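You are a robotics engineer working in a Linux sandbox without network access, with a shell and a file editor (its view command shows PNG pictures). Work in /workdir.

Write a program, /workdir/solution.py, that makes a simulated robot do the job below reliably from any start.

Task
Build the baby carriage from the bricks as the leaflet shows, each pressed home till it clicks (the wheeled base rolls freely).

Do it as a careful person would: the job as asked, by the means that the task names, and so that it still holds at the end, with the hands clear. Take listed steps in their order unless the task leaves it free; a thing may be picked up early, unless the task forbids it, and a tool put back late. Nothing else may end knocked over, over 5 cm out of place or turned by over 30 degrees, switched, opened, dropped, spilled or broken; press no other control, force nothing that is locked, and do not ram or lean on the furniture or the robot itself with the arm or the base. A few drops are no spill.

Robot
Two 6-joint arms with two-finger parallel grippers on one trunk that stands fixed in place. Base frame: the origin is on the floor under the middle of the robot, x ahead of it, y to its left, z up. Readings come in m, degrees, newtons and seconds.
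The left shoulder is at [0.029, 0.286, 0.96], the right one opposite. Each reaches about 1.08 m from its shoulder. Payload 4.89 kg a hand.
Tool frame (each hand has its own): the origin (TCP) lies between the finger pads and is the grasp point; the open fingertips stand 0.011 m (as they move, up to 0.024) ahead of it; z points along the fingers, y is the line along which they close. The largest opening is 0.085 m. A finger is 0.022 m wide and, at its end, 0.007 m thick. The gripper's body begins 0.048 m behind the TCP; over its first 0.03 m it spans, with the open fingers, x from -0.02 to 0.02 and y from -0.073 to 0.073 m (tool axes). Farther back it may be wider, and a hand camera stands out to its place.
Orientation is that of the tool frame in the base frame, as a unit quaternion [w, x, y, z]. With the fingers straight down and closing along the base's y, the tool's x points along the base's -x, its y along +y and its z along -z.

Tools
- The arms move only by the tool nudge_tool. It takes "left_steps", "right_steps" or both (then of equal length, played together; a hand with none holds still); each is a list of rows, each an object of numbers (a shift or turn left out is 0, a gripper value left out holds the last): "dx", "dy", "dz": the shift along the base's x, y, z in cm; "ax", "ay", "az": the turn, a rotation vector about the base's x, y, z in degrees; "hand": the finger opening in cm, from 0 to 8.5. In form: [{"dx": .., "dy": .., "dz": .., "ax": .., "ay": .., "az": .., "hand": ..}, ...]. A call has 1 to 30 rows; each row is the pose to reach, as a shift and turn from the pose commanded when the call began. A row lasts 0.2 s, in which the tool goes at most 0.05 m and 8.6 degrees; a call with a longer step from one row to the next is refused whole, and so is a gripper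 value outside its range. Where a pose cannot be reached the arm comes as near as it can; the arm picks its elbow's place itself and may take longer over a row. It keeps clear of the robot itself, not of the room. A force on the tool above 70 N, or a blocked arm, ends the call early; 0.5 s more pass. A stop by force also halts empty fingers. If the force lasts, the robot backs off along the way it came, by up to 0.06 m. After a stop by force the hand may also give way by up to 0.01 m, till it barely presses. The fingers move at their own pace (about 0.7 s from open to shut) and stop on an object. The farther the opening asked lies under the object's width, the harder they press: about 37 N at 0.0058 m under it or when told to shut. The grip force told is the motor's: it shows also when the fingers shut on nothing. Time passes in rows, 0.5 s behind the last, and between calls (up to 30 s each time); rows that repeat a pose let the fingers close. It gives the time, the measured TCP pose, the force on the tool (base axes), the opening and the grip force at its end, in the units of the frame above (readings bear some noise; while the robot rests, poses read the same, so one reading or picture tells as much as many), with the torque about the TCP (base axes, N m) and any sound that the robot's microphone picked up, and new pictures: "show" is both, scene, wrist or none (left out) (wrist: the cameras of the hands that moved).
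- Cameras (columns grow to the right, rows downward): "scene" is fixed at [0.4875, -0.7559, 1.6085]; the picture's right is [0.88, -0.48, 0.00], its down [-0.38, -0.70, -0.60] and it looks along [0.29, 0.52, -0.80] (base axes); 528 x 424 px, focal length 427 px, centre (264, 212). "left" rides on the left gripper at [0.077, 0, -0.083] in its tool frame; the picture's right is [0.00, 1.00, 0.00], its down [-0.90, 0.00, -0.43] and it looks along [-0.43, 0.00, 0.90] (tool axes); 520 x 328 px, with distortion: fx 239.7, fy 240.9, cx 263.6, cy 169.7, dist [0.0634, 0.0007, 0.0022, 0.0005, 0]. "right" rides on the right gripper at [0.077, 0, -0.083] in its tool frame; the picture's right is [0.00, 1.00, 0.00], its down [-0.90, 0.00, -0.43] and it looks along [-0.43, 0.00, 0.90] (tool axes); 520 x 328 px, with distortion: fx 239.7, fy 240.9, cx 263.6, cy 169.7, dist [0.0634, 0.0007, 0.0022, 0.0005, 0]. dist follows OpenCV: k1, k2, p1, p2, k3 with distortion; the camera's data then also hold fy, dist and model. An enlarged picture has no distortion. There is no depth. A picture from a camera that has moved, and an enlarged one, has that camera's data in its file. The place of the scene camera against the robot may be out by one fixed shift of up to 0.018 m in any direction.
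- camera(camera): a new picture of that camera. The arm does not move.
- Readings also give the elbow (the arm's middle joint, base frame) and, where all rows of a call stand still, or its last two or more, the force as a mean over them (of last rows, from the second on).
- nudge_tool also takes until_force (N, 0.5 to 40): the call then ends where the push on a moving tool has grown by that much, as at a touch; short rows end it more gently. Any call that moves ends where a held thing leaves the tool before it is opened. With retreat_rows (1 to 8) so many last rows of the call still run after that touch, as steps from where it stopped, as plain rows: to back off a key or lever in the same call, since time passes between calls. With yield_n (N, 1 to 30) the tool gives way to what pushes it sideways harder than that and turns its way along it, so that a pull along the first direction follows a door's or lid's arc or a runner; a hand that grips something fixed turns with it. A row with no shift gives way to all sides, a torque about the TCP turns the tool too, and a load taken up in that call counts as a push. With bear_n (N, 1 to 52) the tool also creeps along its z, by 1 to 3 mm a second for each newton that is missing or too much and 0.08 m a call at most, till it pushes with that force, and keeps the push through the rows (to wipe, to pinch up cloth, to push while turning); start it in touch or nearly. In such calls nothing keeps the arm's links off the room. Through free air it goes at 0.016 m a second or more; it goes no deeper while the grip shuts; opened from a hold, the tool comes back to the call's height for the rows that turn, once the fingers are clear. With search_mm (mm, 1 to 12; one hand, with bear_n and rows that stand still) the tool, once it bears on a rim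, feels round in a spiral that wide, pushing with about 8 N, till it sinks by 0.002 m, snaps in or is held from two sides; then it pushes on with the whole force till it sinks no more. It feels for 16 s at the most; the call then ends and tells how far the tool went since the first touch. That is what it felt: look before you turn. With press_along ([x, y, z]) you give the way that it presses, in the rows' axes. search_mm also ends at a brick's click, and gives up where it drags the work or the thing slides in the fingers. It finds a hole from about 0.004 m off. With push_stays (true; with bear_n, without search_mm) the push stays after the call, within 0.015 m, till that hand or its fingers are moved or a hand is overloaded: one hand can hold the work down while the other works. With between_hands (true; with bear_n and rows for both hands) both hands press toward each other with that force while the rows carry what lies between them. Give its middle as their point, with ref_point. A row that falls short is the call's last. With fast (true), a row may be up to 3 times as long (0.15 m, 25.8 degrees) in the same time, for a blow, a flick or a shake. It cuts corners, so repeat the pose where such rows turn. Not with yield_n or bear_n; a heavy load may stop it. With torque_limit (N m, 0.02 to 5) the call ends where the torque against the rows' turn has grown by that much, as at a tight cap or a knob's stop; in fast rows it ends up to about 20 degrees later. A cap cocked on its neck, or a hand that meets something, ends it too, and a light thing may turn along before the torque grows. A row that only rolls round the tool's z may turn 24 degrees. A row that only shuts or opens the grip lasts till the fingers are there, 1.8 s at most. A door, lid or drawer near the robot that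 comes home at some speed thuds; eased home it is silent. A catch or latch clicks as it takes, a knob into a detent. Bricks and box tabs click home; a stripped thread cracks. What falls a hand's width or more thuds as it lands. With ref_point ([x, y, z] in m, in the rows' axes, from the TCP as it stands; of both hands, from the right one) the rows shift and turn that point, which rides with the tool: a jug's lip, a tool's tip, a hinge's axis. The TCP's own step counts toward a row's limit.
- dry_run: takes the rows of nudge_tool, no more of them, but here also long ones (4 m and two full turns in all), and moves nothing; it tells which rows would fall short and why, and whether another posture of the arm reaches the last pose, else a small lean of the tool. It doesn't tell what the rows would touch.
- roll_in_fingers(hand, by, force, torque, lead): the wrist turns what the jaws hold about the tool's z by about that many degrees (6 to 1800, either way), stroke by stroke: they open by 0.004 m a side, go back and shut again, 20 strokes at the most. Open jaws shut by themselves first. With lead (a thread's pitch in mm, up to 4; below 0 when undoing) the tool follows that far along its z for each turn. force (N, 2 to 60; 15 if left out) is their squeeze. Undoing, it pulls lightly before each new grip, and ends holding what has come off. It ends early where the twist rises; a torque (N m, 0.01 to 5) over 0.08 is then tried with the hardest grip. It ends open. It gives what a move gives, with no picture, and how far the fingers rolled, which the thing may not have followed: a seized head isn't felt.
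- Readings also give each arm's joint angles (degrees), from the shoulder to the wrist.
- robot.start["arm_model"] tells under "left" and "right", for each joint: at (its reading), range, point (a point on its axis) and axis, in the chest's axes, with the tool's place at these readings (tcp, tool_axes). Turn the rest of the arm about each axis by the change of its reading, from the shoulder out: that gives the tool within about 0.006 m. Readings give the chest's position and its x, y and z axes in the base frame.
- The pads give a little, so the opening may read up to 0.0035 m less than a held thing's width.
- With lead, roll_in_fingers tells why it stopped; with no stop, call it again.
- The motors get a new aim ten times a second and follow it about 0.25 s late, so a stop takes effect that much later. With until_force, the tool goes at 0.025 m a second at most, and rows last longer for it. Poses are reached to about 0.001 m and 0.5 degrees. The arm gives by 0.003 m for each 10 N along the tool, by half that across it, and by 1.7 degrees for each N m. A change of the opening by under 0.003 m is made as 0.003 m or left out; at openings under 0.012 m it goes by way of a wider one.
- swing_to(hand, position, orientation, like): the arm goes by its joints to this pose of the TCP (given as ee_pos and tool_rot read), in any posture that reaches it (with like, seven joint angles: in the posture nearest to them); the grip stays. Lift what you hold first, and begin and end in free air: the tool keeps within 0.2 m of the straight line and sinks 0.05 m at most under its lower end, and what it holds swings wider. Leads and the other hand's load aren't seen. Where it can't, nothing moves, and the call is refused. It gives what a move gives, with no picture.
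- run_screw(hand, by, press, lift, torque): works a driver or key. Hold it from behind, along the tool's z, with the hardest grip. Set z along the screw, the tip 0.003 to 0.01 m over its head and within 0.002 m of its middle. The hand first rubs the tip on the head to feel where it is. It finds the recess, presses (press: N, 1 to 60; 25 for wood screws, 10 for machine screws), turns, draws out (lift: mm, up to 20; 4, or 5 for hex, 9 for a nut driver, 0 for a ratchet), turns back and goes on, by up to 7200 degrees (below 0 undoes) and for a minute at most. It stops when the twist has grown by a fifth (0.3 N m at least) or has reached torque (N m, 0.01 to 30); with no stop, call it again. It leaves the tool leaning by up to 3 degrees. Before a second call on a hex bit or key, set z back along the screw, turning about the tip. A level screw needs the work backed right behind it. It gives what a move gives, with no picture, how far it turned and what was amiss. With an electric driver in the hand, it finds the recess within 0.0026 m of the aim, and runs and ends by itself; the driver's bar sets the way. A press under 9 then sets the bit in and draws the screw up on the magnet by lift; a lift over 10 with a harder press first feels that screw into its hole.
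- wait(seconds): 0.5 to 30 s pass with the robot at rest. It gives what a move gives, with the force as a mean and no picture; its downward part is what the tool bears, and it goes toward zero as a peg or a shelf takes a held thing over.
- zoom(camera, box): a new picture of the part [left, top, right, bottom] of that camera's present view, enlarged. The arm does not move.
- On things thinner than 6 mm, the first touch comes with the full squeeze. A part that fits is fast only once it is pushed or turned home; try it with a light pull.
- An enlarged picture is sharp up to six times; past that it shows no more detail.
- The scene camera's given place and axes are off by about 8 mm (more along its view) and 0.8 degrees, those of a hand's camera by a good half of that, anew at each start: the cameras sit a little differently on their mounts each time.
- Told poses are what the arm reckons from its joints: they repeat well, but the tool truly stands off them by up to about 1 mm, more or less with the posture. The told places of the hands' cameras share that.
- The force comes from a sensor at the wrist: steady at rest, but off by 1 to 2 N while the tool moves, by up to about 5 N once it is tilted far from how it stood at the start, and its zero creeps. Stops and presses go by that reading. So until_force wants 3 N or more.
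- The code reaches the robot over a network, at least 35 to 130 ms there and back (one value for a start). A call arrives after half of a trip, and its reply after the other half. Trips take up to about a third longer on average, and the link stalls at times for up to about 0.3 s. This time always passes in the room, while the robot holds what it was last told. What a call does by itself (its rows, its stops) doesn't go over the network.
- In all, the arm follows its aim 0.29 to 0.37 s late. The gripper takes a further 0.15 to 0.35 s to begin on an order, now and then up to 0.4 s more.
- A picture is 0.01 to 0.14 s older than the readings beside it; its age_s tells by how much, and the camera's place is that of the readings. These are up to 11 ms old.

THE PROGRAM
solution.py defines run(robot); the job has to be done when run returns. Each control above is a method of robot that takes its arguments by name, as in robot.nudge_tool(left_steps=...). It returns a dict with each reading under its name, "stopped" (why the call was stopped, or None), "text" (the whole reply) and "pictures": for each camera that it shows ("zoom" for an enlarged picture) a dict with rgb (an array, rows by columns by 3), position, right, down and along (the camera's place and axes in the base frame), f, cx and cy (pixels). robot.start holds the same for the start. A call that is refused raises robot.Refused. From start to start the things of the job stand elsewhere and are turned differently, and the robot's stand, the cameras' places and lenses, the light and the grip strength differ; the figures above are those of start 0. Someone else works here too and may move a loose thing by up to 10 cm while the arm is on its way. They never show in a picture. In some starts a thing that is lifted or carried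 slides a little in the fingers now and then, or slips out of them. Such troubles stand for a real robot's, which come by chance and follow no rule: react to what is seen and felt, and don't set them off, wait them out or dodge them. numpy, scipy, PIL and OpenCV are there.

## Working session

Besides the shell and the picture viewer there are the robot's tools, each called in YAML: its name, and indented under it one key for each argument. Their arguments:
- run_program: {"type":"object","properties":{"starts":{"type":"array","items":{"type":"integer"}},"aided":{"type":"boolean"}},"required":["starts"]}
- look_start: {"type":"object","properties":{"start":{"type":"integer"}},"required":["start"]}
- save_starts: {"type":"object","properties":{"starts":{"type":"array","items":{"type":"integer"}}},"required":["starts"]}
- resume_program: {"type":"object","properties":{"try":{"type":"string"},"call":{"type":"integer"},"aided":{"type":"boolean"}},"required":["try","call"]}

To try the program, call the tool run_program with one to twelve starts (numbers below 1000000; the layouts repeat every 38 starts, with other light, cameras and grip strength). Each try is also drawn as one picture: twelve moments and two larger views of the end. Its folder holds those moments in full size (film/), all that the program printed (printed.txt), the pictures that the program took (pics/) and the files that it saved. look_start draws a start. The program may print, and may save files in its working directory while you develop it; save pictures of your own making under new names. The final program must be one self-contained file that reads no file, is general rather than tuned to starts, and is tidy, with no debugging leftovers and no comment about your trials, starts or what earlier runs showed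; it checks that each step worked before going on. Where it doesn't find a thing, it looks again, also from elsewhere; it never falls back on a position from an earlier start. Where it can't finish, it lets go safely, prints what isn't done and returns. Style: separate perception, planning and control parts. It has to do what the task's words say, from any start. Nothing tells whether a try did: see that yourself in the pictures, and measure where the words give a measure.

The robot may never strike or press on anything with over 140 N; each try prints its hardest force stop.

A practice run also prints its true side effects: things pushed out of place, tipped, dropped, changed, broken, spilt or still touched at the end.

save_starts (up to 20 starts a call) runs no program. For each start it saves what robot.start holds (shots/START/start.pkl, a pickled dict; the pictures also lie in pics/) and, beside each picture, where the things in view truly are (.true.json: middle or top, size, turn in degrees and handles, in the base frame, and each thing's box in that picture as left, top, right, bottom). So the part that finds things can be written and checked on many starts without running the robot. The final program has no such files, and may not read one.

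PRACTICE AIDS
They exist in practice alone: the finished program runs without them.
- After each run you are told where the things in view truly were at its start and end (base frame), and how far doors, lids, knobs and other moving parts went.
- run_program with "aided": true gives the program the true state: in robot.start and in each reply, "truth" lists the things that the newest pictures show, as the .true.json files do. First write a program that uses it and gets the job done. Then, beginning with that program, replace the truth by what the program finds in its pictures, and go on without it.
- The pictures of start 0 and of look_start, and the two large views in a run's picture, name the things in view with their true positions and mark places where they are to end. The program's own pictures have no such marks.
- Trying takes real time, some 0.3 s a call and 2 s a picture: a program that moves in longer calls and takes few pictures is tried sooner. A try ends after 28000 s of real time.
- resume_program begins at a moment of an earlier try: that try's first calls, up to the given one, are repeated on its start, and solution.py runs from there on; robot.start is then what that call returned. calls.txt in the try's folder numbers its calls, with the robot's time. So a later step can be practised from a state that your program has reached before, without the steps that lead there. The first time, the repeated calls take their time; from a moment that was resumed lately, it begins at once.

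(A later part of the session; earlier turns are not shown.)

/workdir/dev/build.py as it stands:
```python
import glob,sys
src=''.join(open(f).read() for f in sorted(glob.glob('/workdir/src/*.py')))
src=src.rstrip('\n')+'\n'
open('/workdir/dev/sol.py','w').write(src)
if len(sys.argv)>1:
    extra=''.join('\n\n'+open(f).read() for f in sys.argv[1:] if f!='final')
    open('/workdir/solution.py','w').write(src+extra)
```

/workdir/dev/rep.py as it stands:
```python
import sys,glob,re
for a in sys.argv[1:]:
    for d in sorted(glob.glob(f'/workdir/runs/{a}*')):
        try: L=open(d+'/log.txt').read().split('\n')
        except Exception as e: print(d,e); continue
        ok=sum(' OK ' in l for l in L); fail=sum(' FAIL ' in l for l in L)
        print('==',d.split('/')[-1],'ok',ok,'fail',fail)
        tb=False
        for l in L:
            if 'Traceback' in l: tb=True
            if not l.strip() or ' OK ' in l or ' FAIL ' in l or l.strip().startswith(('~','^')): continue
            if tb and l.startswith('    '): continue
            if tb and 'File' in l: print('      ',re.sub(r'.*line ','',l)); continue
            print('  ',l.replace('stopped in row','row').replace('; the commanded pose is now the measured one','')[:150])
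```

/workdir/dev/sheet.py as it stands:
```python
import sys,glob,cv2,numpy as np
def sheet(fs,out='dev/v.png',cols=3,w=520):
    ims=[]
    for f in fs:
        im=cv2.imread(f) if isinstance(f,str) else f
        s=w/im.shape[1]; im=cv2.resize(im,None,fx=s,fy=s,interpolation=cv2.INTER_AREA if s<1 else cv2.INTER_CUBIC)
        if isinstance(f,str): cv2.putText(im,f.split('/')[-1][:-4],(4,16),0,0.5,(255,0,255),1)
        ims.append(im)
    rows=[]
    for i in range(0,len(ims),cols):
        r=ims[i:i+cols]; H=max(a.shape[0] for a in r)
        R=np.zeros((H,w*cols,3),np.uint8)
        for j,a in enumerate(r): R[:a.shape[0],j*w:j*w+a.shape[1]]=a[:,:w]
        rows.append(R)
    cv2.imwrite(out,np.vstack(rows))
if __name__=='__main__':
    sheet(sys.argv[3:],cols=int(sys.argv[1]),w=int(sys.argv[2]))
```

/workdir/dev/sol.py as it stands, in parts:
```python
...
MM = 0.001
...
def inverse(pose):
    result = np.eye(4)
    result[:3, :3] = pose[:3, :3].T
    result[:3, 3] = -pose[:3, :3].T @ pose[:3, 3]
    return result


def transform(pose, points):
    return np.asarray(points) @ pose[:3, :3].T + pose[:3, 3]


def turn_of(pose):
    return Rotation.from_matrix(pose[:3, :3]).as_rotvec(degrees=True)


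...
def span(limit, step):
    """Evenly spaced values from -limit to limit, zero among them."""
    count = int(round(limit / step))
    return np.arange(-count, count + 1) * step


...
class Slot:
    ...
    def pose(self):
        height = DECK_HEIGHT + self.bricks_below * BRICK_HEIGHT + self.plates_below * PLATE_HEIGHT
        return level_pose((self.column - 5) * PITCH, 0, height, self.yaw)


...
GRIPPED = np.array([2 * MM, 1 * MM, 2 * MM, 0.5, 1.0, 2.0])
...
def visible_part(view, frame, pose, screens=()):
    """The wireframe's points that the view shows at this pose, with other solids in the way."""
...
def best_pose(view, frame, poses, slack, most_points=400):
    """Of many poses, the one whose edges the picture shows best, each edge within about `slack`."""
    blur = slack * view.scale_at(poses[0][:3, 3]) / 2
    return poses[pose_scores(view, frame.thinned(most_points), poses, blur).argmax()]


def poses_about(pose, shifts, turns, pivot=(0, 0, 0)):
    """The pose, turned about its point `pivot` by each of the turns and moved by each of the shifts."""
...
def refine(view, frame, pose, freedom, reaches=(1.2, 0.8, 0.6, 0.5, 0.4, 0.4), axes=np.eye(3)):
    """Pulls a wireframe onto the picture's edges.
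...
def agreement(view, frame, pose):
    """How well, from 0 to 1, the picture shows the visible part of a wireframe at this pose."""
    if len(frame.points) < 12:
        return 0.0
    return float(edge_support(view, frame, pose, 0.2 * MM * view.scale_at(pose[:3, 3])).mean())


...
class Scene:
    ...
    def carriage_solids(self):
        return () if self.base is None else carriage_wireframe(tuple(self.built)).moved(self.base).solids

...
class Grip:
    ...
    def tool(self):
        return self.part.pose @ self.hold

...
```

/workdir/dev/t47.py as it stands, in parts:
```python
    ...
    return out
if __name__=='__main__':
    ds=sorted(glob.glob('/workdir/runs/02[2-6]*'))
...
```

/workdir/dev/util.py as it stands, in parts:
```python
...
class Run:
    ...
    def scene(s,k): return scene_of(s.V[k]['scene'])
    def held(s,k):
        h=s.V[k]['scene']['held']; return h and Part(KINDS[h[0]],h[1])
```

View /workdir/dev/v.png

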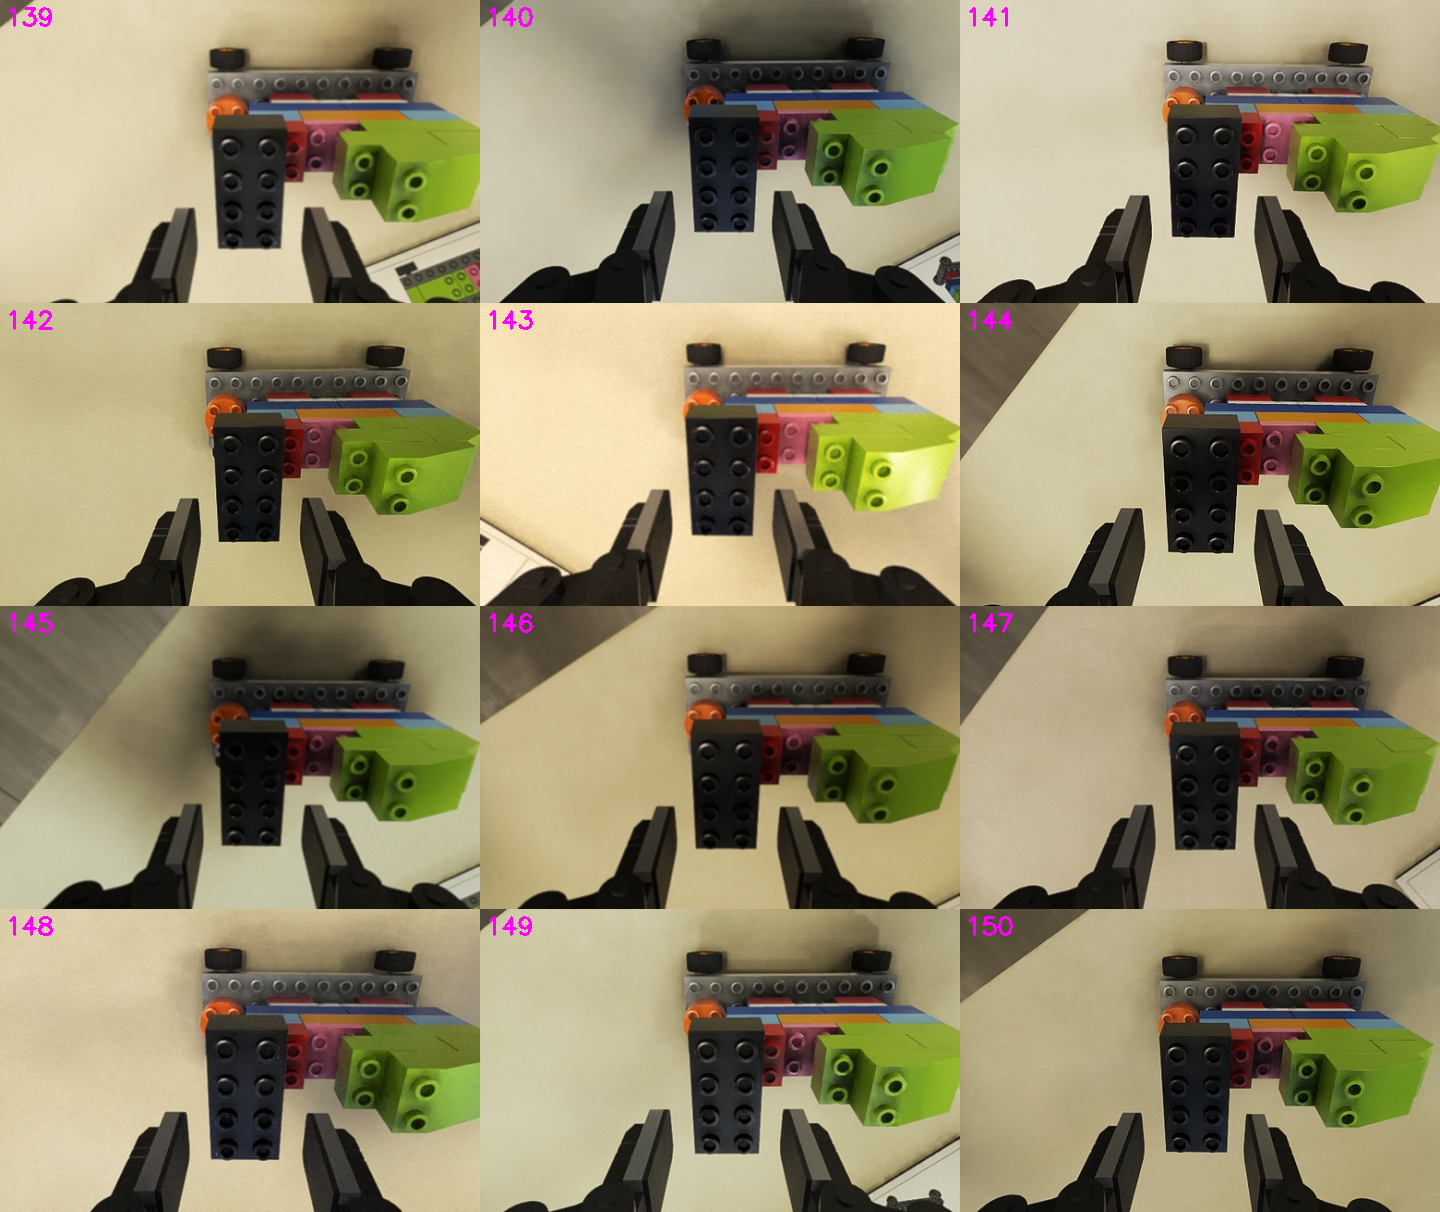

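View /workdir/runs/040_start147/film.png

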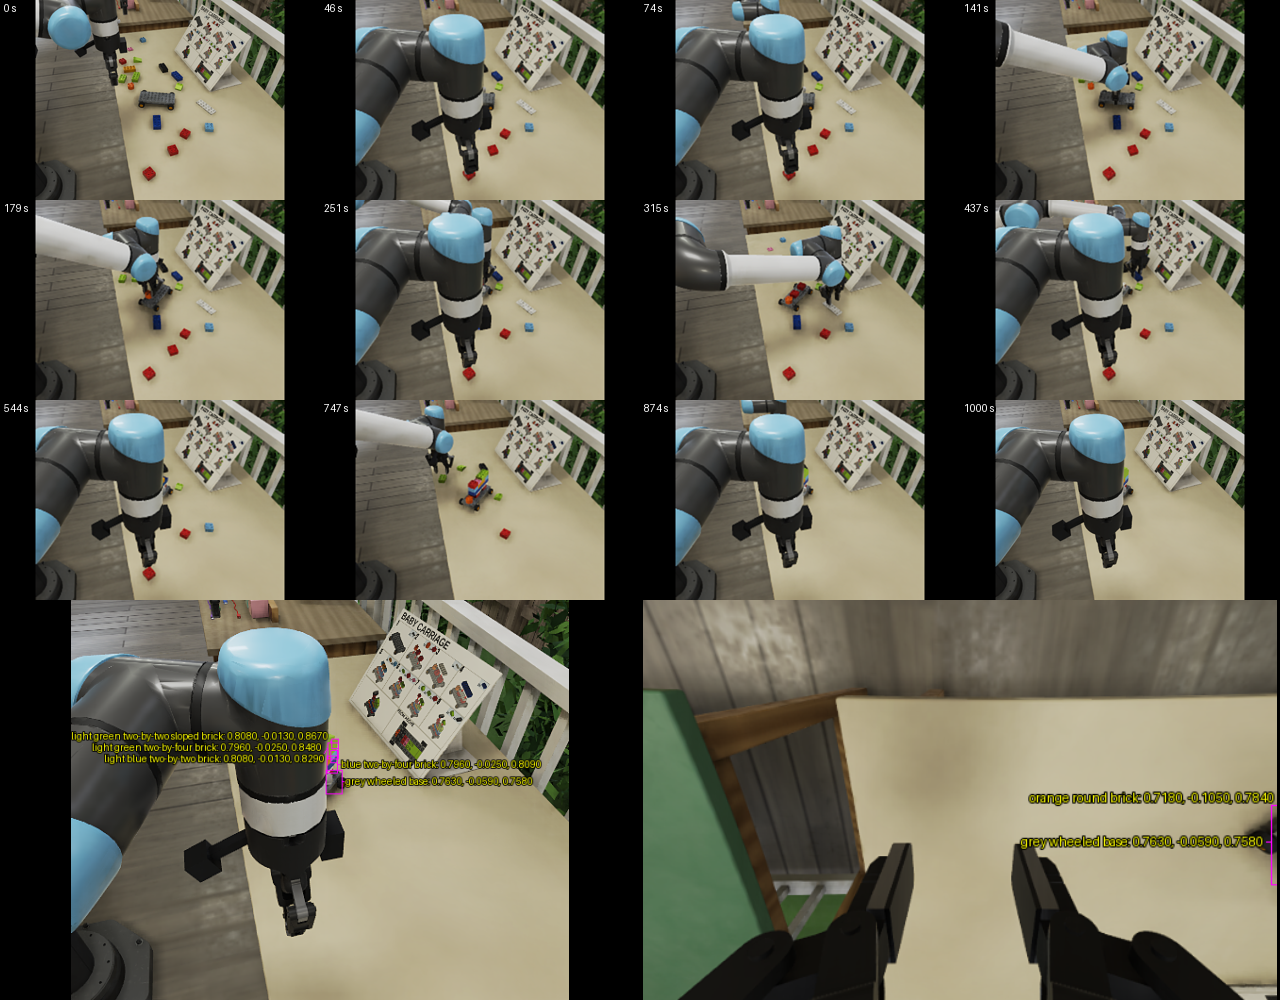

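```bash
cd /workdir && cat dev/util.py | head -60; ls runs/040_start140/pics | grep png | tr '\n' ' ' | cut -c1-3000; cat runs/040_start140/pics/$(ls runs/040_start140/pics | grep json | tail -1)
```

```text
import pickle,sys,cv2,numpy as np,time
sys.path.insert(0,'/workdir/dev')
from sol import *
from sheet import sheet
np.set_printoptions(precision=3,suppress=True,linewidth=200)
def tool_of(pos,q):
    T=np.eye(4); T[:3,:3]=Rotation.from_quat([q[1],q[2],q[3],q[0]]).as_matrix(); T[:3,3]=pos; return T
def mkview(e,mount=None): return View(e['pic'],tool_of(e['pos'],e['rot']),e['width'],np.eye(4) if mount is None else mount)
def draw(v,items,z=2,crop=False):
    im=cv2.resize(v.rgb[...,::-1],None,fx=z,fy=z,interpolation=cv2.INTER_CUBIC); allp=[]
    for it in items:
        fr,pose=it[:2]; col=it[2] if len(it)>2 else (255,0,255)
        P=(v.project(transform(pose,fr.points))+0.5)*z-0.5; allp.append(P)
        for p in P: cv2.circle(im,(int(p[0]*16),int(p[1]*16)),14,col,-1,cv2.LINE_AA,4)
    if crop:
        P=np.vstack(allp); c=(P.min(0)+P.max(0))/2; h=max((P.max(0)-P.min(0)))/2+15
        im=cv2.getRectSubPix(im,(int(2*h),int(2*h)),(float(c[0]),float(c[1])))
    return im
NAMES={'grey wheeled base':BASE,'red two-by-two brick':RED,'orange round brick':ORANGE,'white two-by-six building plate':WHITE,'blue two-by-four brick':BLUE,'light blue two-by-two brick':SKY,'yellow two-by-four brick':YELLOW,'pink two-by-two building plate':PINK,'light green two-by-four brick':GREEN_4,'light green two-by-three brick':GREEN_3,'light green two-by-two sloped brick':SLOPE_2,'light green two-by-three sloped brick':SLOPE_3,'black two-by-four brick':BLACK}
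def unslim(d,mount=None):
    T=d['told']
    return View(dict(rgb=d['rgb'],f=d['f'],cx=d['cx'],cy=d['cy'],right=T[:3,0],down=T[:3,1],along=T[:3,2],position=T[:3,3]),d['tool'],d['opening'],np.eye(4) if mount is None else mount)
import json
def truth_scene(i):
    th={}
    for c in ('scene','left','right'):
        for t in json.load(open(f'/workdir/shots/{i}/pics/000_{c}.true.json'))['things']: th[(t['name'],tuple(t['centre']))]=t
    sc=Scene()
    for t in th.values():
        k=NAMES[t['name']]; p=level_pose(*t['centre'][:2],0.74,t['yaw'])
        if k is BASE: sc.base=p
        else: sc.loose.append(Part(k,p))
    return sc
import glob
KINDS={k.name:k for k in NAMES.values()}
def scene_of(d):
    sc=Scene(); sc.table=d['table']; sc.leaflet=d['leaflet']; sc.base=d['base']; sc.built=[LEAFLET_STEPS[i] for i in d['built']]; sc.loose=[Part(KINDS[n],p) for n,p in d['loose']]; sc.ground=d['ground']; return sc
class Run:
    def __init__(s,name):
        s.dir=glob.glob(f'/workdir/runs/{name}*')[0]; s.D=pickle.load(open(s.dir+'/data.pkl','rb')); s.V=s.D['views']
        s.pics=sorted(glob.glob(s.dir+'/pics/*_zoom.png'),key=lambda f:int(f.split('/')[-1].split('_')[0]))[-len(s.V):]
    def view(s,k,final_mount=False):
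        d=dict(s.V[k]); d['rgb']=cv2.imread(s.pics[k])[...,::-1]
        return unslim(d,s.D['mounts'][d['side']] if final_mount else d['mount'])
    def scene(s,k): return scene_of(s.V[k]['scene'])
    def held(s,k):
        h=s.V[k]['scene']['held']; return h and Part(KINDS[h[0]],h[1])
000_left.png 000_right.png 000_scene.png 002_zoom.png 003_zoom.png 005_zoom.png 006_zoom.png 009_zoom.png 010_zoom.png 013_zoom.png 015_zoom.png 017_zoom.png 018_zoom.png 020_zoom.png 021_zoom.png 024_zoom.png 026_zoom.png 029_zoom.png 031_zoom.png 033_zoom.png 036_zoom.png 040_zoom.png 042_zoom.png 045_zoom.png 047_zoom.png 049_zoom.png 052_zoom.png 054_zoom.png 071_zoom.png 081_zoom.png 088_zoom.png 099_zoom.png 106_zoom.png 110_zoom.png 119_zoom.png 127_zoom.png 138_zoom.png 141_zoom.png 151_zoom.png 153_zoom.png 162_zoom.png 165_zoom.png 174_zoom.png 177_zoom.png 186_zoom.png 190_zoom.png 197_zoom.png 199_zoom.png 208_zoom.png 214_zoom.png 223_zoom.png 226_zoom.png 234_zoom.png 246_zoom.png 249_zoom.png 258_zoom.png 262_zoom.png 275_zoom.png 279_zoom.png 287_zoom.png 293_zoom.png 302_zoom.png 305_zoom.png 315_zoom.png 317_zoom.png 325_zoom.png 327_zoom.png 330_zoom.png 336_zoom.png 344_zoom.png 346_zoom.png 349_zoom.png 355_zoom.png 363_zoom.png 365_zoom.png 368_zoom.png 374_zoom.png 375_zoom.png 377_zoom.png 378_zoom.png 380_zoom.png 381_zoom.png 384_zoom.png 385_zoom.png 387_zoom.png 388_zoom.png 390_zoom.png 391_zoom.png 395_zoom.png 403_zoom.png 406_zoom.png 413_zoom.png 421_zoom.png 434_zoom.png 437_zoom.png 446_zoom.png 449_zoom.png 456_zoom.png 465_zoom.png 469_zoom.png 478_zoom.png 480_zoom.png 482_zoom.png 488_zoom.png 497_zoom.png 499_zoom.png 501_zoom.png 507_zoom.png 515_zoom.png 518_zoom.png 530_zoom.png 532_zoom.png 534_zoom.png 537_zoom.png 548_zoom.png 550_zoom.png 552_zoom.png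 555_zoom.png 565_zoom.png 567_zoom.png 576_zoom.png 579_zoom.png 587_zoom.png 591_zoom.png 599_zoom.png 602_zoom.png 611_zoom.png 614_zoom.png 623_zoom.png 626_zoom.png 638_zoom.png 641_zoom.png 650_zoom.png 652_zoom.png 655_zoom.png 661_zoom.png 670_zoom.png 673_zoom.png 682_zoom.png 685_zoom.png 694_zoom.png 697_zoom.png 709_zoom.png 711_zoom.png 719_zoom.png 722_zoom.png 730_zoom.png 738_zoom.png 741_zoom.png 750_zoom.png 753_zoom.png 763_zoom.png 768_zoom.png 777_zoom.png 780_zoom.png 790_zoom.png 
{"position": [0.6656, -0.0668, 1.0204], "right": [0.5052, 0.863, -0.0047], "down": [0.7744, -0.4509, 0.4441], "along": [0.3811, -0.2278, -0.896], "f": 352.3, "cx": 265.0, "cy": 170.0, "age_s": 0.052}
```

```bash
cd /workdir && python3 - <<'EOF'
import cv2,numpy as np
ims=[]
for n in (317,325,327,330,346,365,406,480,499,518,532,652):
    im=cv2.resize(cv2.imread(f'runs/040_start140/pics/{n:03d}_zoom.png'),(480,303),interpolation=cv2.INTER_AREA)
    cv2.putText(im,str(n),(5,25),0,0.8,(255,0,255),2); ims.append(im)
cv2.imwrite('dev/v.png',np.vstack([np.hstack(ims[i:i+3]) for i in range(0,len(ims),3)]))
EOF
```

```text
(no output)
```

View /workdir/dev/v.png

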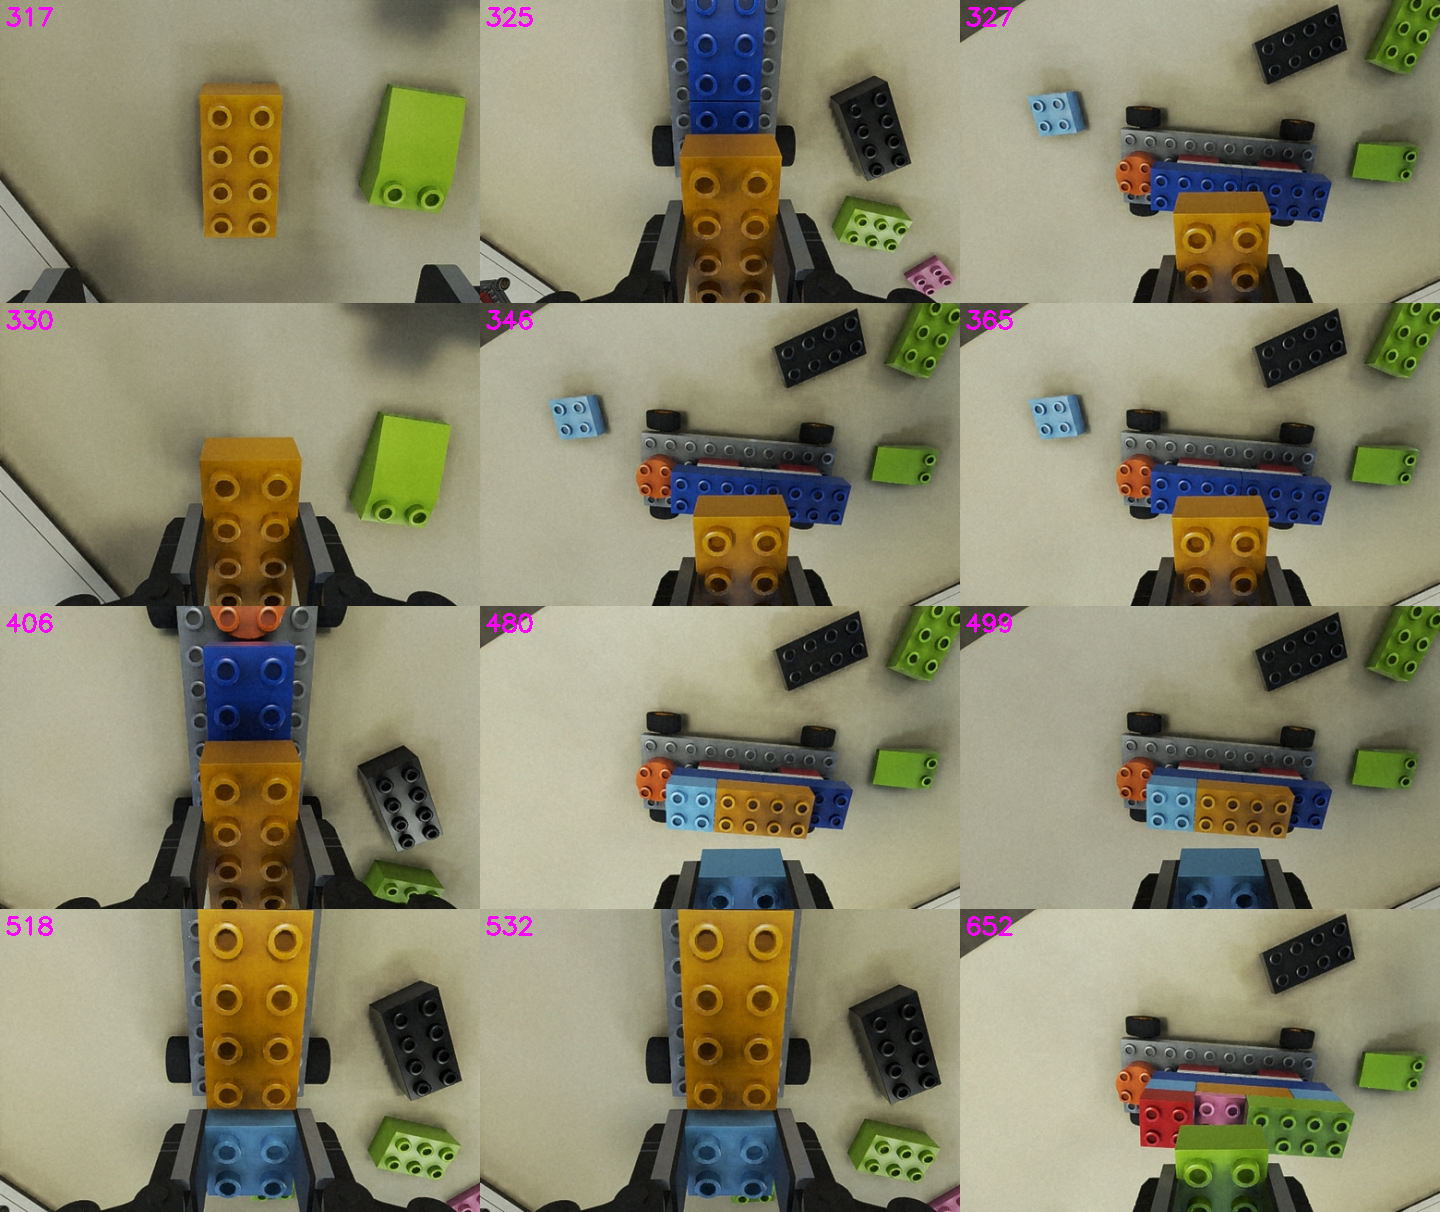

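```bash
cd /workdir && python3 dev/build.py dev/wrap.py && cat src/c_fit.py && sed -n 345,420p src/d_find.py
```

```text
# =============================================================================
# Perception: fitting wireframes to pictures
# =============================================================================

# How far a fit may move a thing: along three axes, then about them.
LEVEL = np.array([1.0, 1.0, 0.0, 0.0, 0.0, 1e3])
UPRIGHT = np.array([1.0, 1.0, 1.0, 0.0, 0.0, 1e3])
FREE = np.array([1.0, 1.0, 1.0, 2.0, 2.0, 1e3])
GRIPPED = np.array([2 * MM, 1 * MM, 2 * MM, 0.5, 1.0, 2.0])
POSES_AT_ONCE = 1000


class View:
    """An enlarged picture from a hand camera.  `mount` corrects the camera's told pose."""

    def __init__(self, picture, tool, opening, mount):
        self.rgb = np.ascontiguousarray(picture["rgb"])
        self.focal = float(picture["f"])
        self.centre = np.array([picture["cx"], picture["cy"]], float) - 0.5
        self.size = np.array(self.rgb.shape[1::-1])
        self.told = np.eye(4)
        axes = np.c_[picture["right"], picture["down"], picture["along"]]
        self.told[:3, :3] = Rotation.from_matrix(axes).as_matrix()
        self.told[:3, 3] = picture["position"]
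        self.tool, self.opening, self.mount = tool, opening, mount
        self.smooth = cv2.GaussianBlur(self.rgb.astype(np.float32), (0, 0), 0.8)
        self.fields = {}

    @property
    def camera(self):
        return self.told @ self.mount

    @property
    def eye(self):
        return self.camera[:3, 3]

    def project(self, points):
        local = transform(inverse(self.camera), points)
        return self.centre + self.focal * local[..., :2] / np.maximum(local[..., 2:], 1e-3)

    def rays(self, pixels):
        flat = (np.asarray(pixels, float) - self.centre) / self.focal
        return np.concatenate([flat, np.ones_like(flat[..., :1])], -1) @ self.camera[:3, :3].T

    def on_level(self, pixels, height):
        """Where the lines of sight through these pixels meet a level plane."""
        rays = self.rays(pixels)
        return self.eye + rays * (height - self.eye[2]) / np.minimum(rays[..., 2:], -1e-3)

    def inside(self, pixels, border=0):
        return ((pixels >= border) & (pixels <= self.size - 1 - border)).all(-1)

    def scale_at(self, point):
        """Pixels per metre at that point."""
        return self.focal / max(transform(inverse(self.camera), point)[2], 0.02)

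    def hand_solids(self):
        return tuple(box.grown(1 * MM).moved(self.tool).planes() for box in hand_boxes(self.opening)[:8])

    def normals(self, frame):
        """The picture's unit normals of the edges of a wireframe in the base frame."""
        step = self.project(frame.points + 0.1 * MM * frame.tangents) - self.project(frame.points)
        return step[:, ::-1] * (1, -1) / np.maximum(np.linalg.norm(step, axis=1, keepdims=True), 1e-9)

    def directions(self, blur):
        blur = round(max(blur, 0.5) * 2) / 2
        if blur not in self.fields:
            self.fields[blur] = direction_field(self.smooth, blur)
        return self.fields[blur]


def direction_field(rgb, blur):
    """Per pixel, the direction across the edges about it as (cos, sin) of its double angle.

    The length is near 1 at a clean edge and near 0 on bare or muddled ground.
    """
    dx, dy = cv2.Scharr(rgb, -1, 1, 0, scale=1 / 32), cv2.Scharr(rgb, -1, 0, 1, scale=1 / 32)
    xx, yy, xy = (cv2.GaussianBlur(term.sum(2), (0, 0), blur) for term in (dx * dx, dy * dy, dx * dy))
    energy = xx + yy
    floor = 3 * np.median(np.r_[energy[energy > 0], 0]) + 1.0
    return np.dstack([xx - yy, 2 * xy]) / (energy + floor)[..., None]


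def visible_part(view, frame, pose, screens=()):
    """The wireframe's points that the view shows at this pose, with other solids in the way."""
    world = transform(pose, frame.points)
    seen = view.inside(view.project(world), 3)
    eye = transform(inverse(pose), view.eye)
    seen[seen] = ~hidden(frame.points[seen], eye, frame.solids)
    seen[seen] = ~hidden(world[seen], view.eye, tuple(screens) + view.hand_solids())
    return frame.only(seen)


def edge_support(view, frame, poses, blur):
    """For each pose and point of a wireframe, from -1 to 1, whether the picture has such an edge there."""
    poses = np.asarray(poses).reshape(-1, 4, 4)
    field = view.directions(blur)
    local = inverse(view.camera) @ poses
    rotation = local[:, :3, :3].swapaxes(1, 2).astype(np.float32)
    points = frame.points.astype(np.float32) @ rotation + local[:, None, :3, 3].astype(np.float32)
    tangents = frame.tangents.astype(np.float32) @ rotation
    flat = points[..., :2] / np.maximum(points[..., 2:], 1e-3)
    along = tangents[..., :2] - flat * tangents[..., 2:]
    pixels = np.rint(view.centre + view.focal * flat).astype(np.int32)
    found = field[np.clip(pixels[..., 1], 0, view.size[1] - 1), np.clip(pixels[..., 0], 0, view.size[0] - 1)]
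    x, y = along[..., 0], along[..., 1]
    support = ((y * y - x * x) * found[..., 0] - 2 * x * y * found[..., 1]) / (x * x + y * y + 1e-9)
    return support * view.inside(pixels)


def pose_scores(view, frame, poses, blur):
    """For each of many poses, how much of the wireframe the picture shows there."""
    return np.hstack([edge_support(view, frame, poses[first:first + POSES_AT_ONCE], blur).sum(1)
                      for first in range(0, len(poses), POSES_AT_ONCE)])


def best_pose(view, frame, poses, slack, most_points=400):
    """Of many poses, the one whose edges the picture shows best, each edge within about `slack`."""
    blur = slack * view.scale_at(poses[0][:3, 3]) / 2
    return poses[pose_scores(view, frame.thinned(most_points), poses, blur).argmax()]


def poses_about(pose, shifts, turns, pivot=(0, 0, 0)):
    """The pose, turned about its point `pivot` by each of the turns and moved by each of the shifts."""
    about = transform(pose, pivot)
    turned = np.array([make_pose(about, turn) @ shifted(pose, -about) for turn in turns])
    poses = np.repeat(turned[None], len(shifts), 0)
    poses[:, :, :3, 3] += np.asarray(shifts)[:, None]
    return poses.reshape(-1, 4, 4)


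def edge_offsets(view, frame, reach):
    """From each point of a wireframe in the base frame, the way to the edge near it: normals, pixels, weights."""
    pixels, normals = view.project(frame.points), view.normals(frame)
    steps = span(reach + 1.5, 0.5)
    samples = pixels[:, None] + steps[:, None] * normals[:, None]
    profile = 0
    for side in (-1.0, 0.0, 1.0):
        at = (samples + side * normals[:, None, ::-1] * (1, -1)).astype(np.float32)
        profile += cv2.remap(view.smooth, at, None, cv2.INTER_CUBIC, borderMode=cv2.BORDER_REPLICATE) / 3
    slope = np.linalg.norm(profile[:, 2:] - profile[:, :-2], axis=2)
    before, peak, after = slope[:, :-2], slope[:, 1:-1], slope[:, 2:]
    merit = np.where((peak >= before) & (peak > after), peak * np.exp(-0.5 * (steps[2:-2] / reach) ** 2), 0)
    rows, best = np.arange(len(pixels)), merit.argmax(1)
    before, peak, after = before[rows, best], peak[rows, best], after[rows, best]
    offsets = steps[2:-2][best] + 0.25 * (after - before) / np.maximum(2 * peak - before - after, 1e-6)
    weights = np.where(merit[rows, best] > 0, peak ** 2 / (peak ** 2 + 6.0 ** 2), 0)
    return normals, offsets, weights


def motion_rows(view, points, normals, about):
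    """How the points move along their normals, in pixels, per shift (m) and turn (rad) about a point."""
    camera = view.camera
    local = transform(inverse(camera), points)
    depth = local[:, 2:]
    pull = view.focal / depth * np.c_[normals, -(normals * local[:, :2] / depth).sum(1)] @ camera[:3, :3].T
    return np.c_[pull, np.cross(points - about, pull)]


def robust_weights(offsets, weights, reach):
    return weights / (1 + (offsets / max(reach / 3, 0.5)) ** 2)


def refine(view, frame, pose, freedom, reaches=(1.2, 0.8, 0.6, 0.5, 0.4, 0.4), axes=np.eye(3)):
    """Pulls a wireframe onto the picture's edges.

    `freedom` tells how far it may be off along and about the axes (m, degrees); `reaches` tell how
    far from each point its edge is sought, in mm, round after round.
    """
    if len(frame.points) < 12:
        return pose
    spread = np.r_[freedom[:3], np.radians(freedom[3:])]
    both = np.kron(np.eye(2), axes)
    stiffness = both @ np.diag(1 / np.maximum(spread, 1e-6) ** 2) @ both.T
    gone = np.zeros(6)
    for reach in reaches:
        placed = frame.moved(pose)
        about = placed.points.mean(0) if freedom[2] > 0 else pose[:3, 3]
        reach = max(reach * MM * view.scale_at(about), 1.5)
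        normals, offsets, weights = edge_offsets(view, placed, reach)
        rows = motion_rows(view, placed.points, normals, about)
        step = np.zeros(6)
        for _ in range(3):
            trust = robust_weights(offsets - rows @ step, weights, reach) * 0.2
            step = np.linalg.solve(rows.T @ (rows * trust[:, None]) + stiffness,
                                   rows.T @ (offsets * trust) - stiffness @ gone)
        gone += step
        pose = make_pose(about + step[:3], np.degrees(step[3:])) @ shifted(pose, -about)
    return pose


def agreement(view, frame, pose):
    """How well, from 0 to 1, the picture shows the visible part of a wireframe at this pose."""
    if len(frame.points) < 12:
        return 0.0
    return float(edge_support(view, frame, pose, 0.2 * MM * view.scale_at(pose[:3, 3])).mean())


def solve_mount(kind, sightings, table=None):
    """The camera's offset on its mount, from (view, fitted pose) pairs of one part that lies still.

    Returns the offset, the part's pose and the misfit of each pair.  `table` is the table's height, if felt.
    """
    marks = kind.studs[[0, 1, -2, -1]]
    seen = [transform(inverse(view.camera) @ pose, marks) for view, pose in sightings]
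    first = sightings[0][1]

    def misfits(values):
        mount, pose = make_pose(values[:3], values[3:6]), level_pose(*values[6:])
        return np.array([transform(view.told @ mount, points) - transform(pose, marks)
                         for (view, _), points in zip(sightings, seen)])

    def cost(values):
        return np.r_[misfits(values).ravel() / (0.5 * MM), values[:3] / (5 * MM), values[3:6] / 0.5,
                     0 if table is None else (values[8] - table) / (0.1 * MM)]

    values = least_squares(cost, np.r_[np.zeros(6), first[:3, 3], yaw_of(first)], x_scale="jac").x
    return make_pose(values[:3], values[3:6]), level_pose(*values[6:]), np.abs(misfits(values)).max((1, 2))
    return pose if len(frame.points) > 100 and agreement(view, frame, pose) > LEAST_AGREEMENT else None


def slot_agreement(view, built, slot, base):
    """How well the view shows the part of this slot, one of those built, in its place."""
    screens = carriage_wireframe(tuple(other for other in built if other is not slot)).moved(base).solids
    frame = visible_part(view, slot.kind.wireframe, base @ slot.pose, screens)
    return agreement(view, frame, base @ slot.pose)


def search_carriage(view, built, last, screens=()):
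    """The pose of a carriage that is up to 13 cm from where it last stood, found by its colours, or None."""
    colours = colour_maps(view)
    poses = poses_about(last, level_shifts(0.13, 6 * MM), yaw_turns(span(90, 5)))
    members = [(BASE, np.eye(4))] + [(slot.kind, slot.pose) for slot in built]
    solids = carriage_wireframe(tuple(built)).solids[:len(members)]
    scores = np.zeros(len(poses))
    for kind, pose in members:
        tops, likeness = transform(pose, kind.studs), cv2.blur(colours[kind.colour].astype(np.float32), (5, 5))
        for top in tops[~hidden(tops + (0, 0, 1 * MM), np.array([0, 0, 10.0]), solids)]:
            pixels = view.project(poses[:, :3, :3] @ top + poses[:, :3, 3])
            x, y = np.clip(pixels, 0, view.size - 1).astype(int).T
            scores += likeness[y, x] * view.inside(pixels) * (1 if kind is BASE else 3)
    for _ in range(6):
        rough = poses[scores.argmax()]
        pose = find_carriage(view, built, rough, PITCH / 2, screens, may_have_moved=True)
        if pose is not None:
            return pose
        scores[np.linalg.norm(poses - rough, axis=1)[:, [0, 3]] @ (0.1, 1) < 0.02] = 0
    return None


def nearest_turn(kind, pose, like):
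    """Of the poses in which the part looks the same as in this one, the one turned most like another."""
    turns = [pose @ level_pose(0, 0, 0, turn) for turn in range(0, 360, kind.symmetry)]
    return max(turns, key=lambda turned: np.trace(turned[:3, :3].T @ like[:3, :3]))


def same_part(part, readings, distance):
    """The nearest reading of the part's kind within this distance, turned like the part, or None."""
    found = min((other for other in readings if other.kind is part.kind), default=None,
                key=lambda other: flat_distance(other.pose, part.pose))
    if found is None or flat_distance(found.pose, part.pose) > distance:
        return None
    found.pose = nearest_turn(part.kind, found.pose, part.pose)
    return found


def sight_loose(view, scene, screens=()):
    """The readings of a view as parts that are still wanted and lie clear of the carriage."""
    return [part for part in sight_parts(view, scene.wanted_kinds(), scene.table, scene.screens() + list(screens))
            if clearance(part.boxes, scene.carriage() + scene.leaflet_boxes()) > -5 * MM]


def update_loose(view, scene, screens=()):
    """Brings the scene's loose parts up to date as far as the view shows them."""
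    free = open_ground(view, scene.screens() + list(screens))

    def in_sight(part):
        return view.inside(view.project(part.corners), 2).all() and mean_over(view, free, part) > 0.7

    unseen = [part for part in scene.loose if not in_sight(part)]
    readings = sight_loose(view, scene, screens)
    for part in scene.loose:
        if part not in unseen and not same_part(part, readings, 5 * MM):
            readings += filter(None, [lock_part(view, part.kind, part.pose)])
    seen = [part for part in best_readings(readings)
            if in_sight(part) or view.inside(view.project(part.corners)).all()
            and not any(overlap(part, other) for other in unseen)]
    scene.loose = seen + [part for part in unseen if not any(overlap(part, other) for other in seen)]
```

run_program:
  starts: [140]
  aided: true

```text
start 140: the program ran to its end; ended at 1000 s after 614 calls; force stops 0; side effects: none; picture: runs/041_start140/film.png
truly, at the start (base frame, m): grey wheeled base middle [0.848, -0.132, 0.758], turned 166.0 degrees; red two-by-two brick middle [0.666, -0.436, 0.752], turned -58.0 degrees; red two-by-two brick middle [0.639, -0.254, 0.752], turned 31.0 degrees; orange round brick middle [0.759, 0.314, 0.752], turned 35.0 degrees; white two-by-six building plate middle [0.984, -0.365, 0.745], turned -51.0 degrees; blue two-by-four brick middle [0.899, 0.222, 0.752], turned -166.0 degrees; blue two-by-four brick middle [0.858, -0.246, 0.752], turned 41.0 degrees; light blue two-by-two brick middle [0.66, -0.086, 0.752], turned 70.0 degrees; yellow two-by-four brick middle [0.892, 0.062, 0.752], turned 73.0 degrees; light blue two-by-two brick middle [0.754, -0.429, 0.752], turned 94.0 degrees; pink two-by-two building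 plate middle [0.698, 0.203, 0.745], turned 14.0 degrees; red two-by-two brick middle [0.798, 0.236, 0.752], turned -73.0 degrees; light green two-by-four brick middle [0.914, 0.319, 0.752], turned 35.0 degrees; red two-by-two brick middle [0.769, -0.597, 0.752], turned -143.0 degrees; light green two-by-three brick middle [0.726, 0.115, 0.752], turned 136.0 degrees; light green two-by-two sloped brick middle [0.852, -0.32, 0.752], turned 98.0 degrees
truly, at the end (base frame, m): grey wheeled base middle [0.763, -0.057, 0.758], turned 45.0 degrees; red two-by-two brick middle [0.729, -0.091, 0.867], turned -135.0 degrees; red two-by-two brick middle [0.797, -0.023, 0.784], turned 45.0 degrees; orange round brick middle [0.718, -0.102, 0.784], turned -135.0 degrees; white two-by-six building plate middle [0.775, -0.045, 0.796], turned 45.0 degrees; blue two-by-four brick middle [0.797, -0.023, 0.809], turned -135.0 degrees; blue two-by-four brick middle [0.752, -0.068, 0.809], turned -135.0 degrees; light blue two-by-two brick middle [0.809, -0.012, 0.829], turned 45.0 degrees; yellow two-by-four brick middle [0.775, -0.046, 0.829], turned 45.0 degrees; light blue two-by-two brick middle [0.741, -0.079, 0.828], turned -45.0 degrees; pink two-by-two building plate middle [0.763, -0.057, 0.841], turned -135.0 degrees; red two-by-two brick middle [0.752, -0.068, 0.784], turned 135.0 degrees; light green two-by-four brick middle [0.797, -0.023, 0.848], turned 45.0 degrees; red two-by-two brick middle [0.741, -0.079, 0.848], turned 135.0 degrees; light green two-by-three brick middle [0.78, -0.04, 0.867], turned -135.0 degrees; light green two-by-two sloped brick middle [0.809, -0.012, 0.867], turned 45.0 degrees
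```

```bash
cd /workdir && python3 dev/rep.py 041 && cat > dev/t_heldsc.py <<'EOF'
import sys; sys.path.insert(0,'/workdir/dev')
from util import *
def scores(view,kind,expected,screens):
    axes=view.tool[:3,:3]
    def settle(pose):
        for _ in range(2):
            frame=visible_part(view,kind.wireframe,pose,screens); pose=refine(view,frame,pose,GRIPPED,axes=axes)
        return pose,agreement(view,frame,pose),len(frame.points)
    shifts=[axes@(x,0,z) for x in span(10*MM,1*MM) for z in span(8*MM,1*MM)]
    pivot=transform(inverse(expected)@view.tool,(0,0,12*MM))
    poses=poses_about(expected,shifts,np.outer(span(18,3),axes[:,1]),pivot)
    ins=visible_part(view,kind.wireframe,expected,screens)
    return settle(best_pose(view,ins,poses,1*MM,250)),settle(expected)
def is_work(v): return abs(v['f']-V0)<30
if __name__=='__main__':
    R=Run(sys.argv[1])
    for s,m in R.D['mounts'].items(): print(s,m[:3,3]*1000,turn_of(m))
    for k,v in enumerate(R.V):
        h=R.held(k)
        if not h or not 335<v['f']<365: continue
        view=R.view(k); sc=R.scene(k); e=view.tool@h.pose
        (s,ss,n),(f,fs,n2)=scores(view,h.kind,e,sc.carriage_solids())
        d=lambda p:np.r_[(inverse(view.tool)@p)[:3,3]-h.pose[:3,3]]*1000
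        print(k,v['call'],v['side'][0],h.kind.name,'slid %.2f firm %.2f n %d'%(ss,fs,n2),d(s).round(1),d(f).round(1))
EOF
python3 dev/t_heldsc.py 041
```

```text
== 041_start140 ok 17 fail 0
    119.3 #55 v24 moving the light blue 2x2 brick
    148.4 #70 v26 moving the green 2x3 slope
    180.4 #87 v29 moving the wheeled base
    324.4 #173 v43 moving the white 2x6 plate
    848.7 #528 v102 trouble: the green 2x3 slope is not in the fingers as it should be
    885.1 #547 v106 trouble: the green 2x3 slope is not in the fingers as it should be
    935.7 #577 v112 moving the black 2x4 brick
    999.7 #614 v118 built 17 joints 17 cpu 101 mem 318
left [-2.043  0.28   3.77 ] [ 0.086  0.201 -0.04 ]
right [ 1.159  2.522 -9.341] [-0.089 -0.221  0.027]
26 66 l light blue 2x2 brick slid 0.78 firm 0.79 n 233 [-0.4  0.7 -0.4] [-0.4  0.7 -0.5]
28 81 l green 2x3 slope slid 0.75 firm 0.29 n 186 [-1.7  1.  -0.6] [ 2.   0.5 -2.3]
31 98 r wheeled base slid 0.84 firm 0.84 n 966 [-0.7 -0.7 -0.3] [-0.7 -0.7 -0.3]
33 114 l orange round brick slid 0.70 firm 0.70 n 215 [-0.9 -0.5  0.3] [-0.9 -0.5  0.2]
34 117 l orange round brick slid 0.70 firm 0.70 n 215 [0.4 0.  0.1] [0.4 0.  0.1]
37 138 l red 2x2 brick slid 0.70 firm 0.69 n 229 [-0.6 -0.5 -0. ] [-0.5 -0.5 -0.1]
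38 141 l red 2x2 brick slid 0.65 firm 0.65 n 237 [ 0.3 -0.3 -0.3] [ 0.3 -0.3 -0.4]
41 159 r red 2x2 brick slid 0.74 firm 0.75 n 230 [-0.4  0.7  0.3] [-0.2  0.7  0.1]
42 162 r red 2x2 brick slid 0.69 firm 0.69 n 246 [ 0.1  0.1 -0. ] [ 0.1  0.1 -0. ]
45 183 r white 2x6 plate slid 0.82 firm 0.82 n 294 [-0.5  0.1  0.2] [-0.5  0.1  0.2]
47 197 r white 2x6 plate slid 0.79 firm 0.79 n 431 [-0.7  0.7 -0.1] [-0.5  0.7 -0.3]
48 200 r white 2x6 plate slid 0.80 firm 0.80 n 433 [ 0.1 -0.4 -0.1] [ 0.1 -0.4 -0.1]
51 224 r blue 2x4 brick slid 0.76 firm 0.76 n 315 [ 0.2 -0.5 -0.8] [ 0.2 -0.5 -0.8]
52 227 r blue 2x4 brick slid 0.74 firm 0.74 n 316 [-0.5 -0.1  0.1] [-0.4 -0.1  0.1]
53 234 r blue 2x4 brick slid 0.74 firm 0.74 n 316 [ 0.2 -0.1  0.2] [ 0.2 -0.1  0.2]
54 241 r blue 2x4 brick slid 0.71 firm 0.71 n 316 [ 0.2  0.  -0.1] [ 0.2  0.  -0.1]
55 248 r blue 2x4 brick slid 0.74 firm 0.74 n 315 [-0.1 -0.  -0.1] [-0.1 -0.  -0.1]
58 268 l blue 2x4 brick slid 0.76 firm 0.76 n 340 [ 0.1  1.5 -0.4] [ 0.1  1.5 -0.4]
59 271 l blue 2x4 brick slid 0.71 firm 0.71 n 311 [-0.4  0.3 -0.1] [-0.4  0.3 -0.1]
60 278 l blue 2x4 brick slid 0.72 firm 0.72 n 304 [ 0.1 -0.2  0.2] [ 0.1 -0.2  0.2]
63 298 l yellow 2x4 brick slid 0.80 firm 0.80 n 375 [ 0.6  1.6 -0.3] [ 0.6  1.6 -0.3]
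64 301 l yellow 2x4 brick slid 0.80 firm 0.80 n 375 [ 0.1 -0.3  0. ] [ 0.2 -0.3  0. ]
67 322 r light blue 2x2 brick slid 0.79 firm 0.79 n 236 [ 0.3 -0.4 -0.3] [ 0.3 -0.4 -0.3]
68 325 r light blue 2x2 brick slid 0.67 firm 0.67 n 211 [ 1.1 -0.2 -0.8] [ 0.4 -0.2 -0.3]
71 347 r light blue 2x2 brick slid 0.75 firm 0.75 n 229 [-0.1  0.5  0.2] [-0.   0.5  0.2]
72 350 r light blue 2x2 brick slid 0.70 firm 0.70 n 203 [ 0.4 -0.2 -0.1] [ 0.5 -0.2 -0.2]
75 371 l pink 2x2 plate slid 0.75 firm 0.74 n 215 [-1.4 -0.5  0.7] [-0.8 -0.5  0.1]
76 374 l pink 2x2 plate slid 0.70 firm 0.70 n 218 [-0.1 -0.2 -0.4] [-0.1 -0.2 -0.5]
79 397 r red 2x2 brick slid 0.75 firm 0.75 n 237 [-1.  -0.7 -0.2] [-1.  -0.7 -0.2]
80 400 r red 2x2 brick slid 0.72 firm 0.71 n 230 [0.7 0.2 0.7] [0.8 0.2 0.7]
81 407 r red 2x2 brick slid 0.72 firm 0.73 n 228 [-0.2 -0.  -0.6] [-0.3 -0.  -0.5]
84 424 l green 2x4 brick slid 0.80 firm 0.80 n 342 [-0.6  1.6 -0.1] [-0.6  1.6 -0.1]
85 427 l green 2x4 brick slid 0.79 firm 0.79 n 344 [-0.  -0.3  0. ] [-0.  -0.3  0. ]
86 434 l green 2x4 brick slid 0.78 firm 0.78 n 321 [ 0.6  0.4 -0.3] [ 0.6  0.4 -0.3]
89 451 l green 2x3 brick slid 0.79 firm 0.79 n 336 [-1.3  1.3 -0.3] [-1.3  1.3 -0.3]
90 454 l green 2x3 brick slid 0.76 firm 0.76 n 336 [ 0.1  0.1 -0.1] [ 0.1  0.1 -0.1]
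93 474 r green 2x2 slope slid 0.82 firm 0.82 n 183 [0.1 0.3 0.3] [0.3 0.3 0.1]
94 477 r green 2x2 slope slid 0.73 firm 0.72 n 157 [-1.   0.   1.6] [0.2 0.2 0.2]
97 498 r red 2x2 brick slid 0.72 firm 0.72 n 206 [-0.9 -0.5  0.4] [-0.9 -0.5  0.3]
98 501 r red 2x2 brick slid 0.70 firm 0.70 n 205 [ 0.3 -0.1 -0.3] [ 0.3 -0.1 -0.3]
99 508 r red 2x2 brick slid 0.70 firm 0.69 n 208 [-0.5 -0.1  0.6] [-0.1 -0.1  0.2]
102 528 l green 2x3 slope slid 0.34 firm 0.35 n 205 [-2.1 -0.1  1.3] [-1.9 -0.2  1. ]
103 530 l green 2x3 slope slid 0.70 firm 0.69 n 179 [-0.   0.9 -1.3] [ 0.   0.9 -0.6]
104 532 l green 2x3 slope slid 0.74 firm 0.74 n 205 [-0.6 -0.3 -0.3] [-0.6 -0.3 -0.3]
106 547 l green 2x3 slope slid 0.37 firm 0.37 n 205 [-1.9 -0.2  1.4] [-1.9 -0.2  1.3]
107 549 l green 2x3 slope slid 0.71 firm 0.71 n 175 [ 0.2  0.8 -0.9] [ 0.2  0.8 -1. ]
108 551 l green 2x3 slope slid 0.74 firm 0.74 n 205 [-0.4 -0.4 -0.2] [-0.4 -0.4 -0.2]
110 566 l green 2x3 slope slid 0.74 firm 0.74 n 219 [-0.9  1.2  0.6] [-1.   1.2  0.6]
111 569 l green 2x3 slope slid 0.74 firm 0.74 n 217 [ 0.1  0.3 -0.5] [ 0.1  0.3 -0.5]
114 588 l black 2x4 brick slid 0.72 firm 0.72 n 407 [ 0.1 -0.2  0.1] [ 0.1 -0.2  0.1]
116 602 l black 2x4 brick slid 0.71 firm 0.71 n 356 [0.9 0.5 0.2] [0.9 0.5 0.2]
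117 605 l black 2x4 brick slid 0.69 firm 0.69 n 356 [-0.3 -0.2 -0.4] [-0.3 -0.2 -0.4]
```

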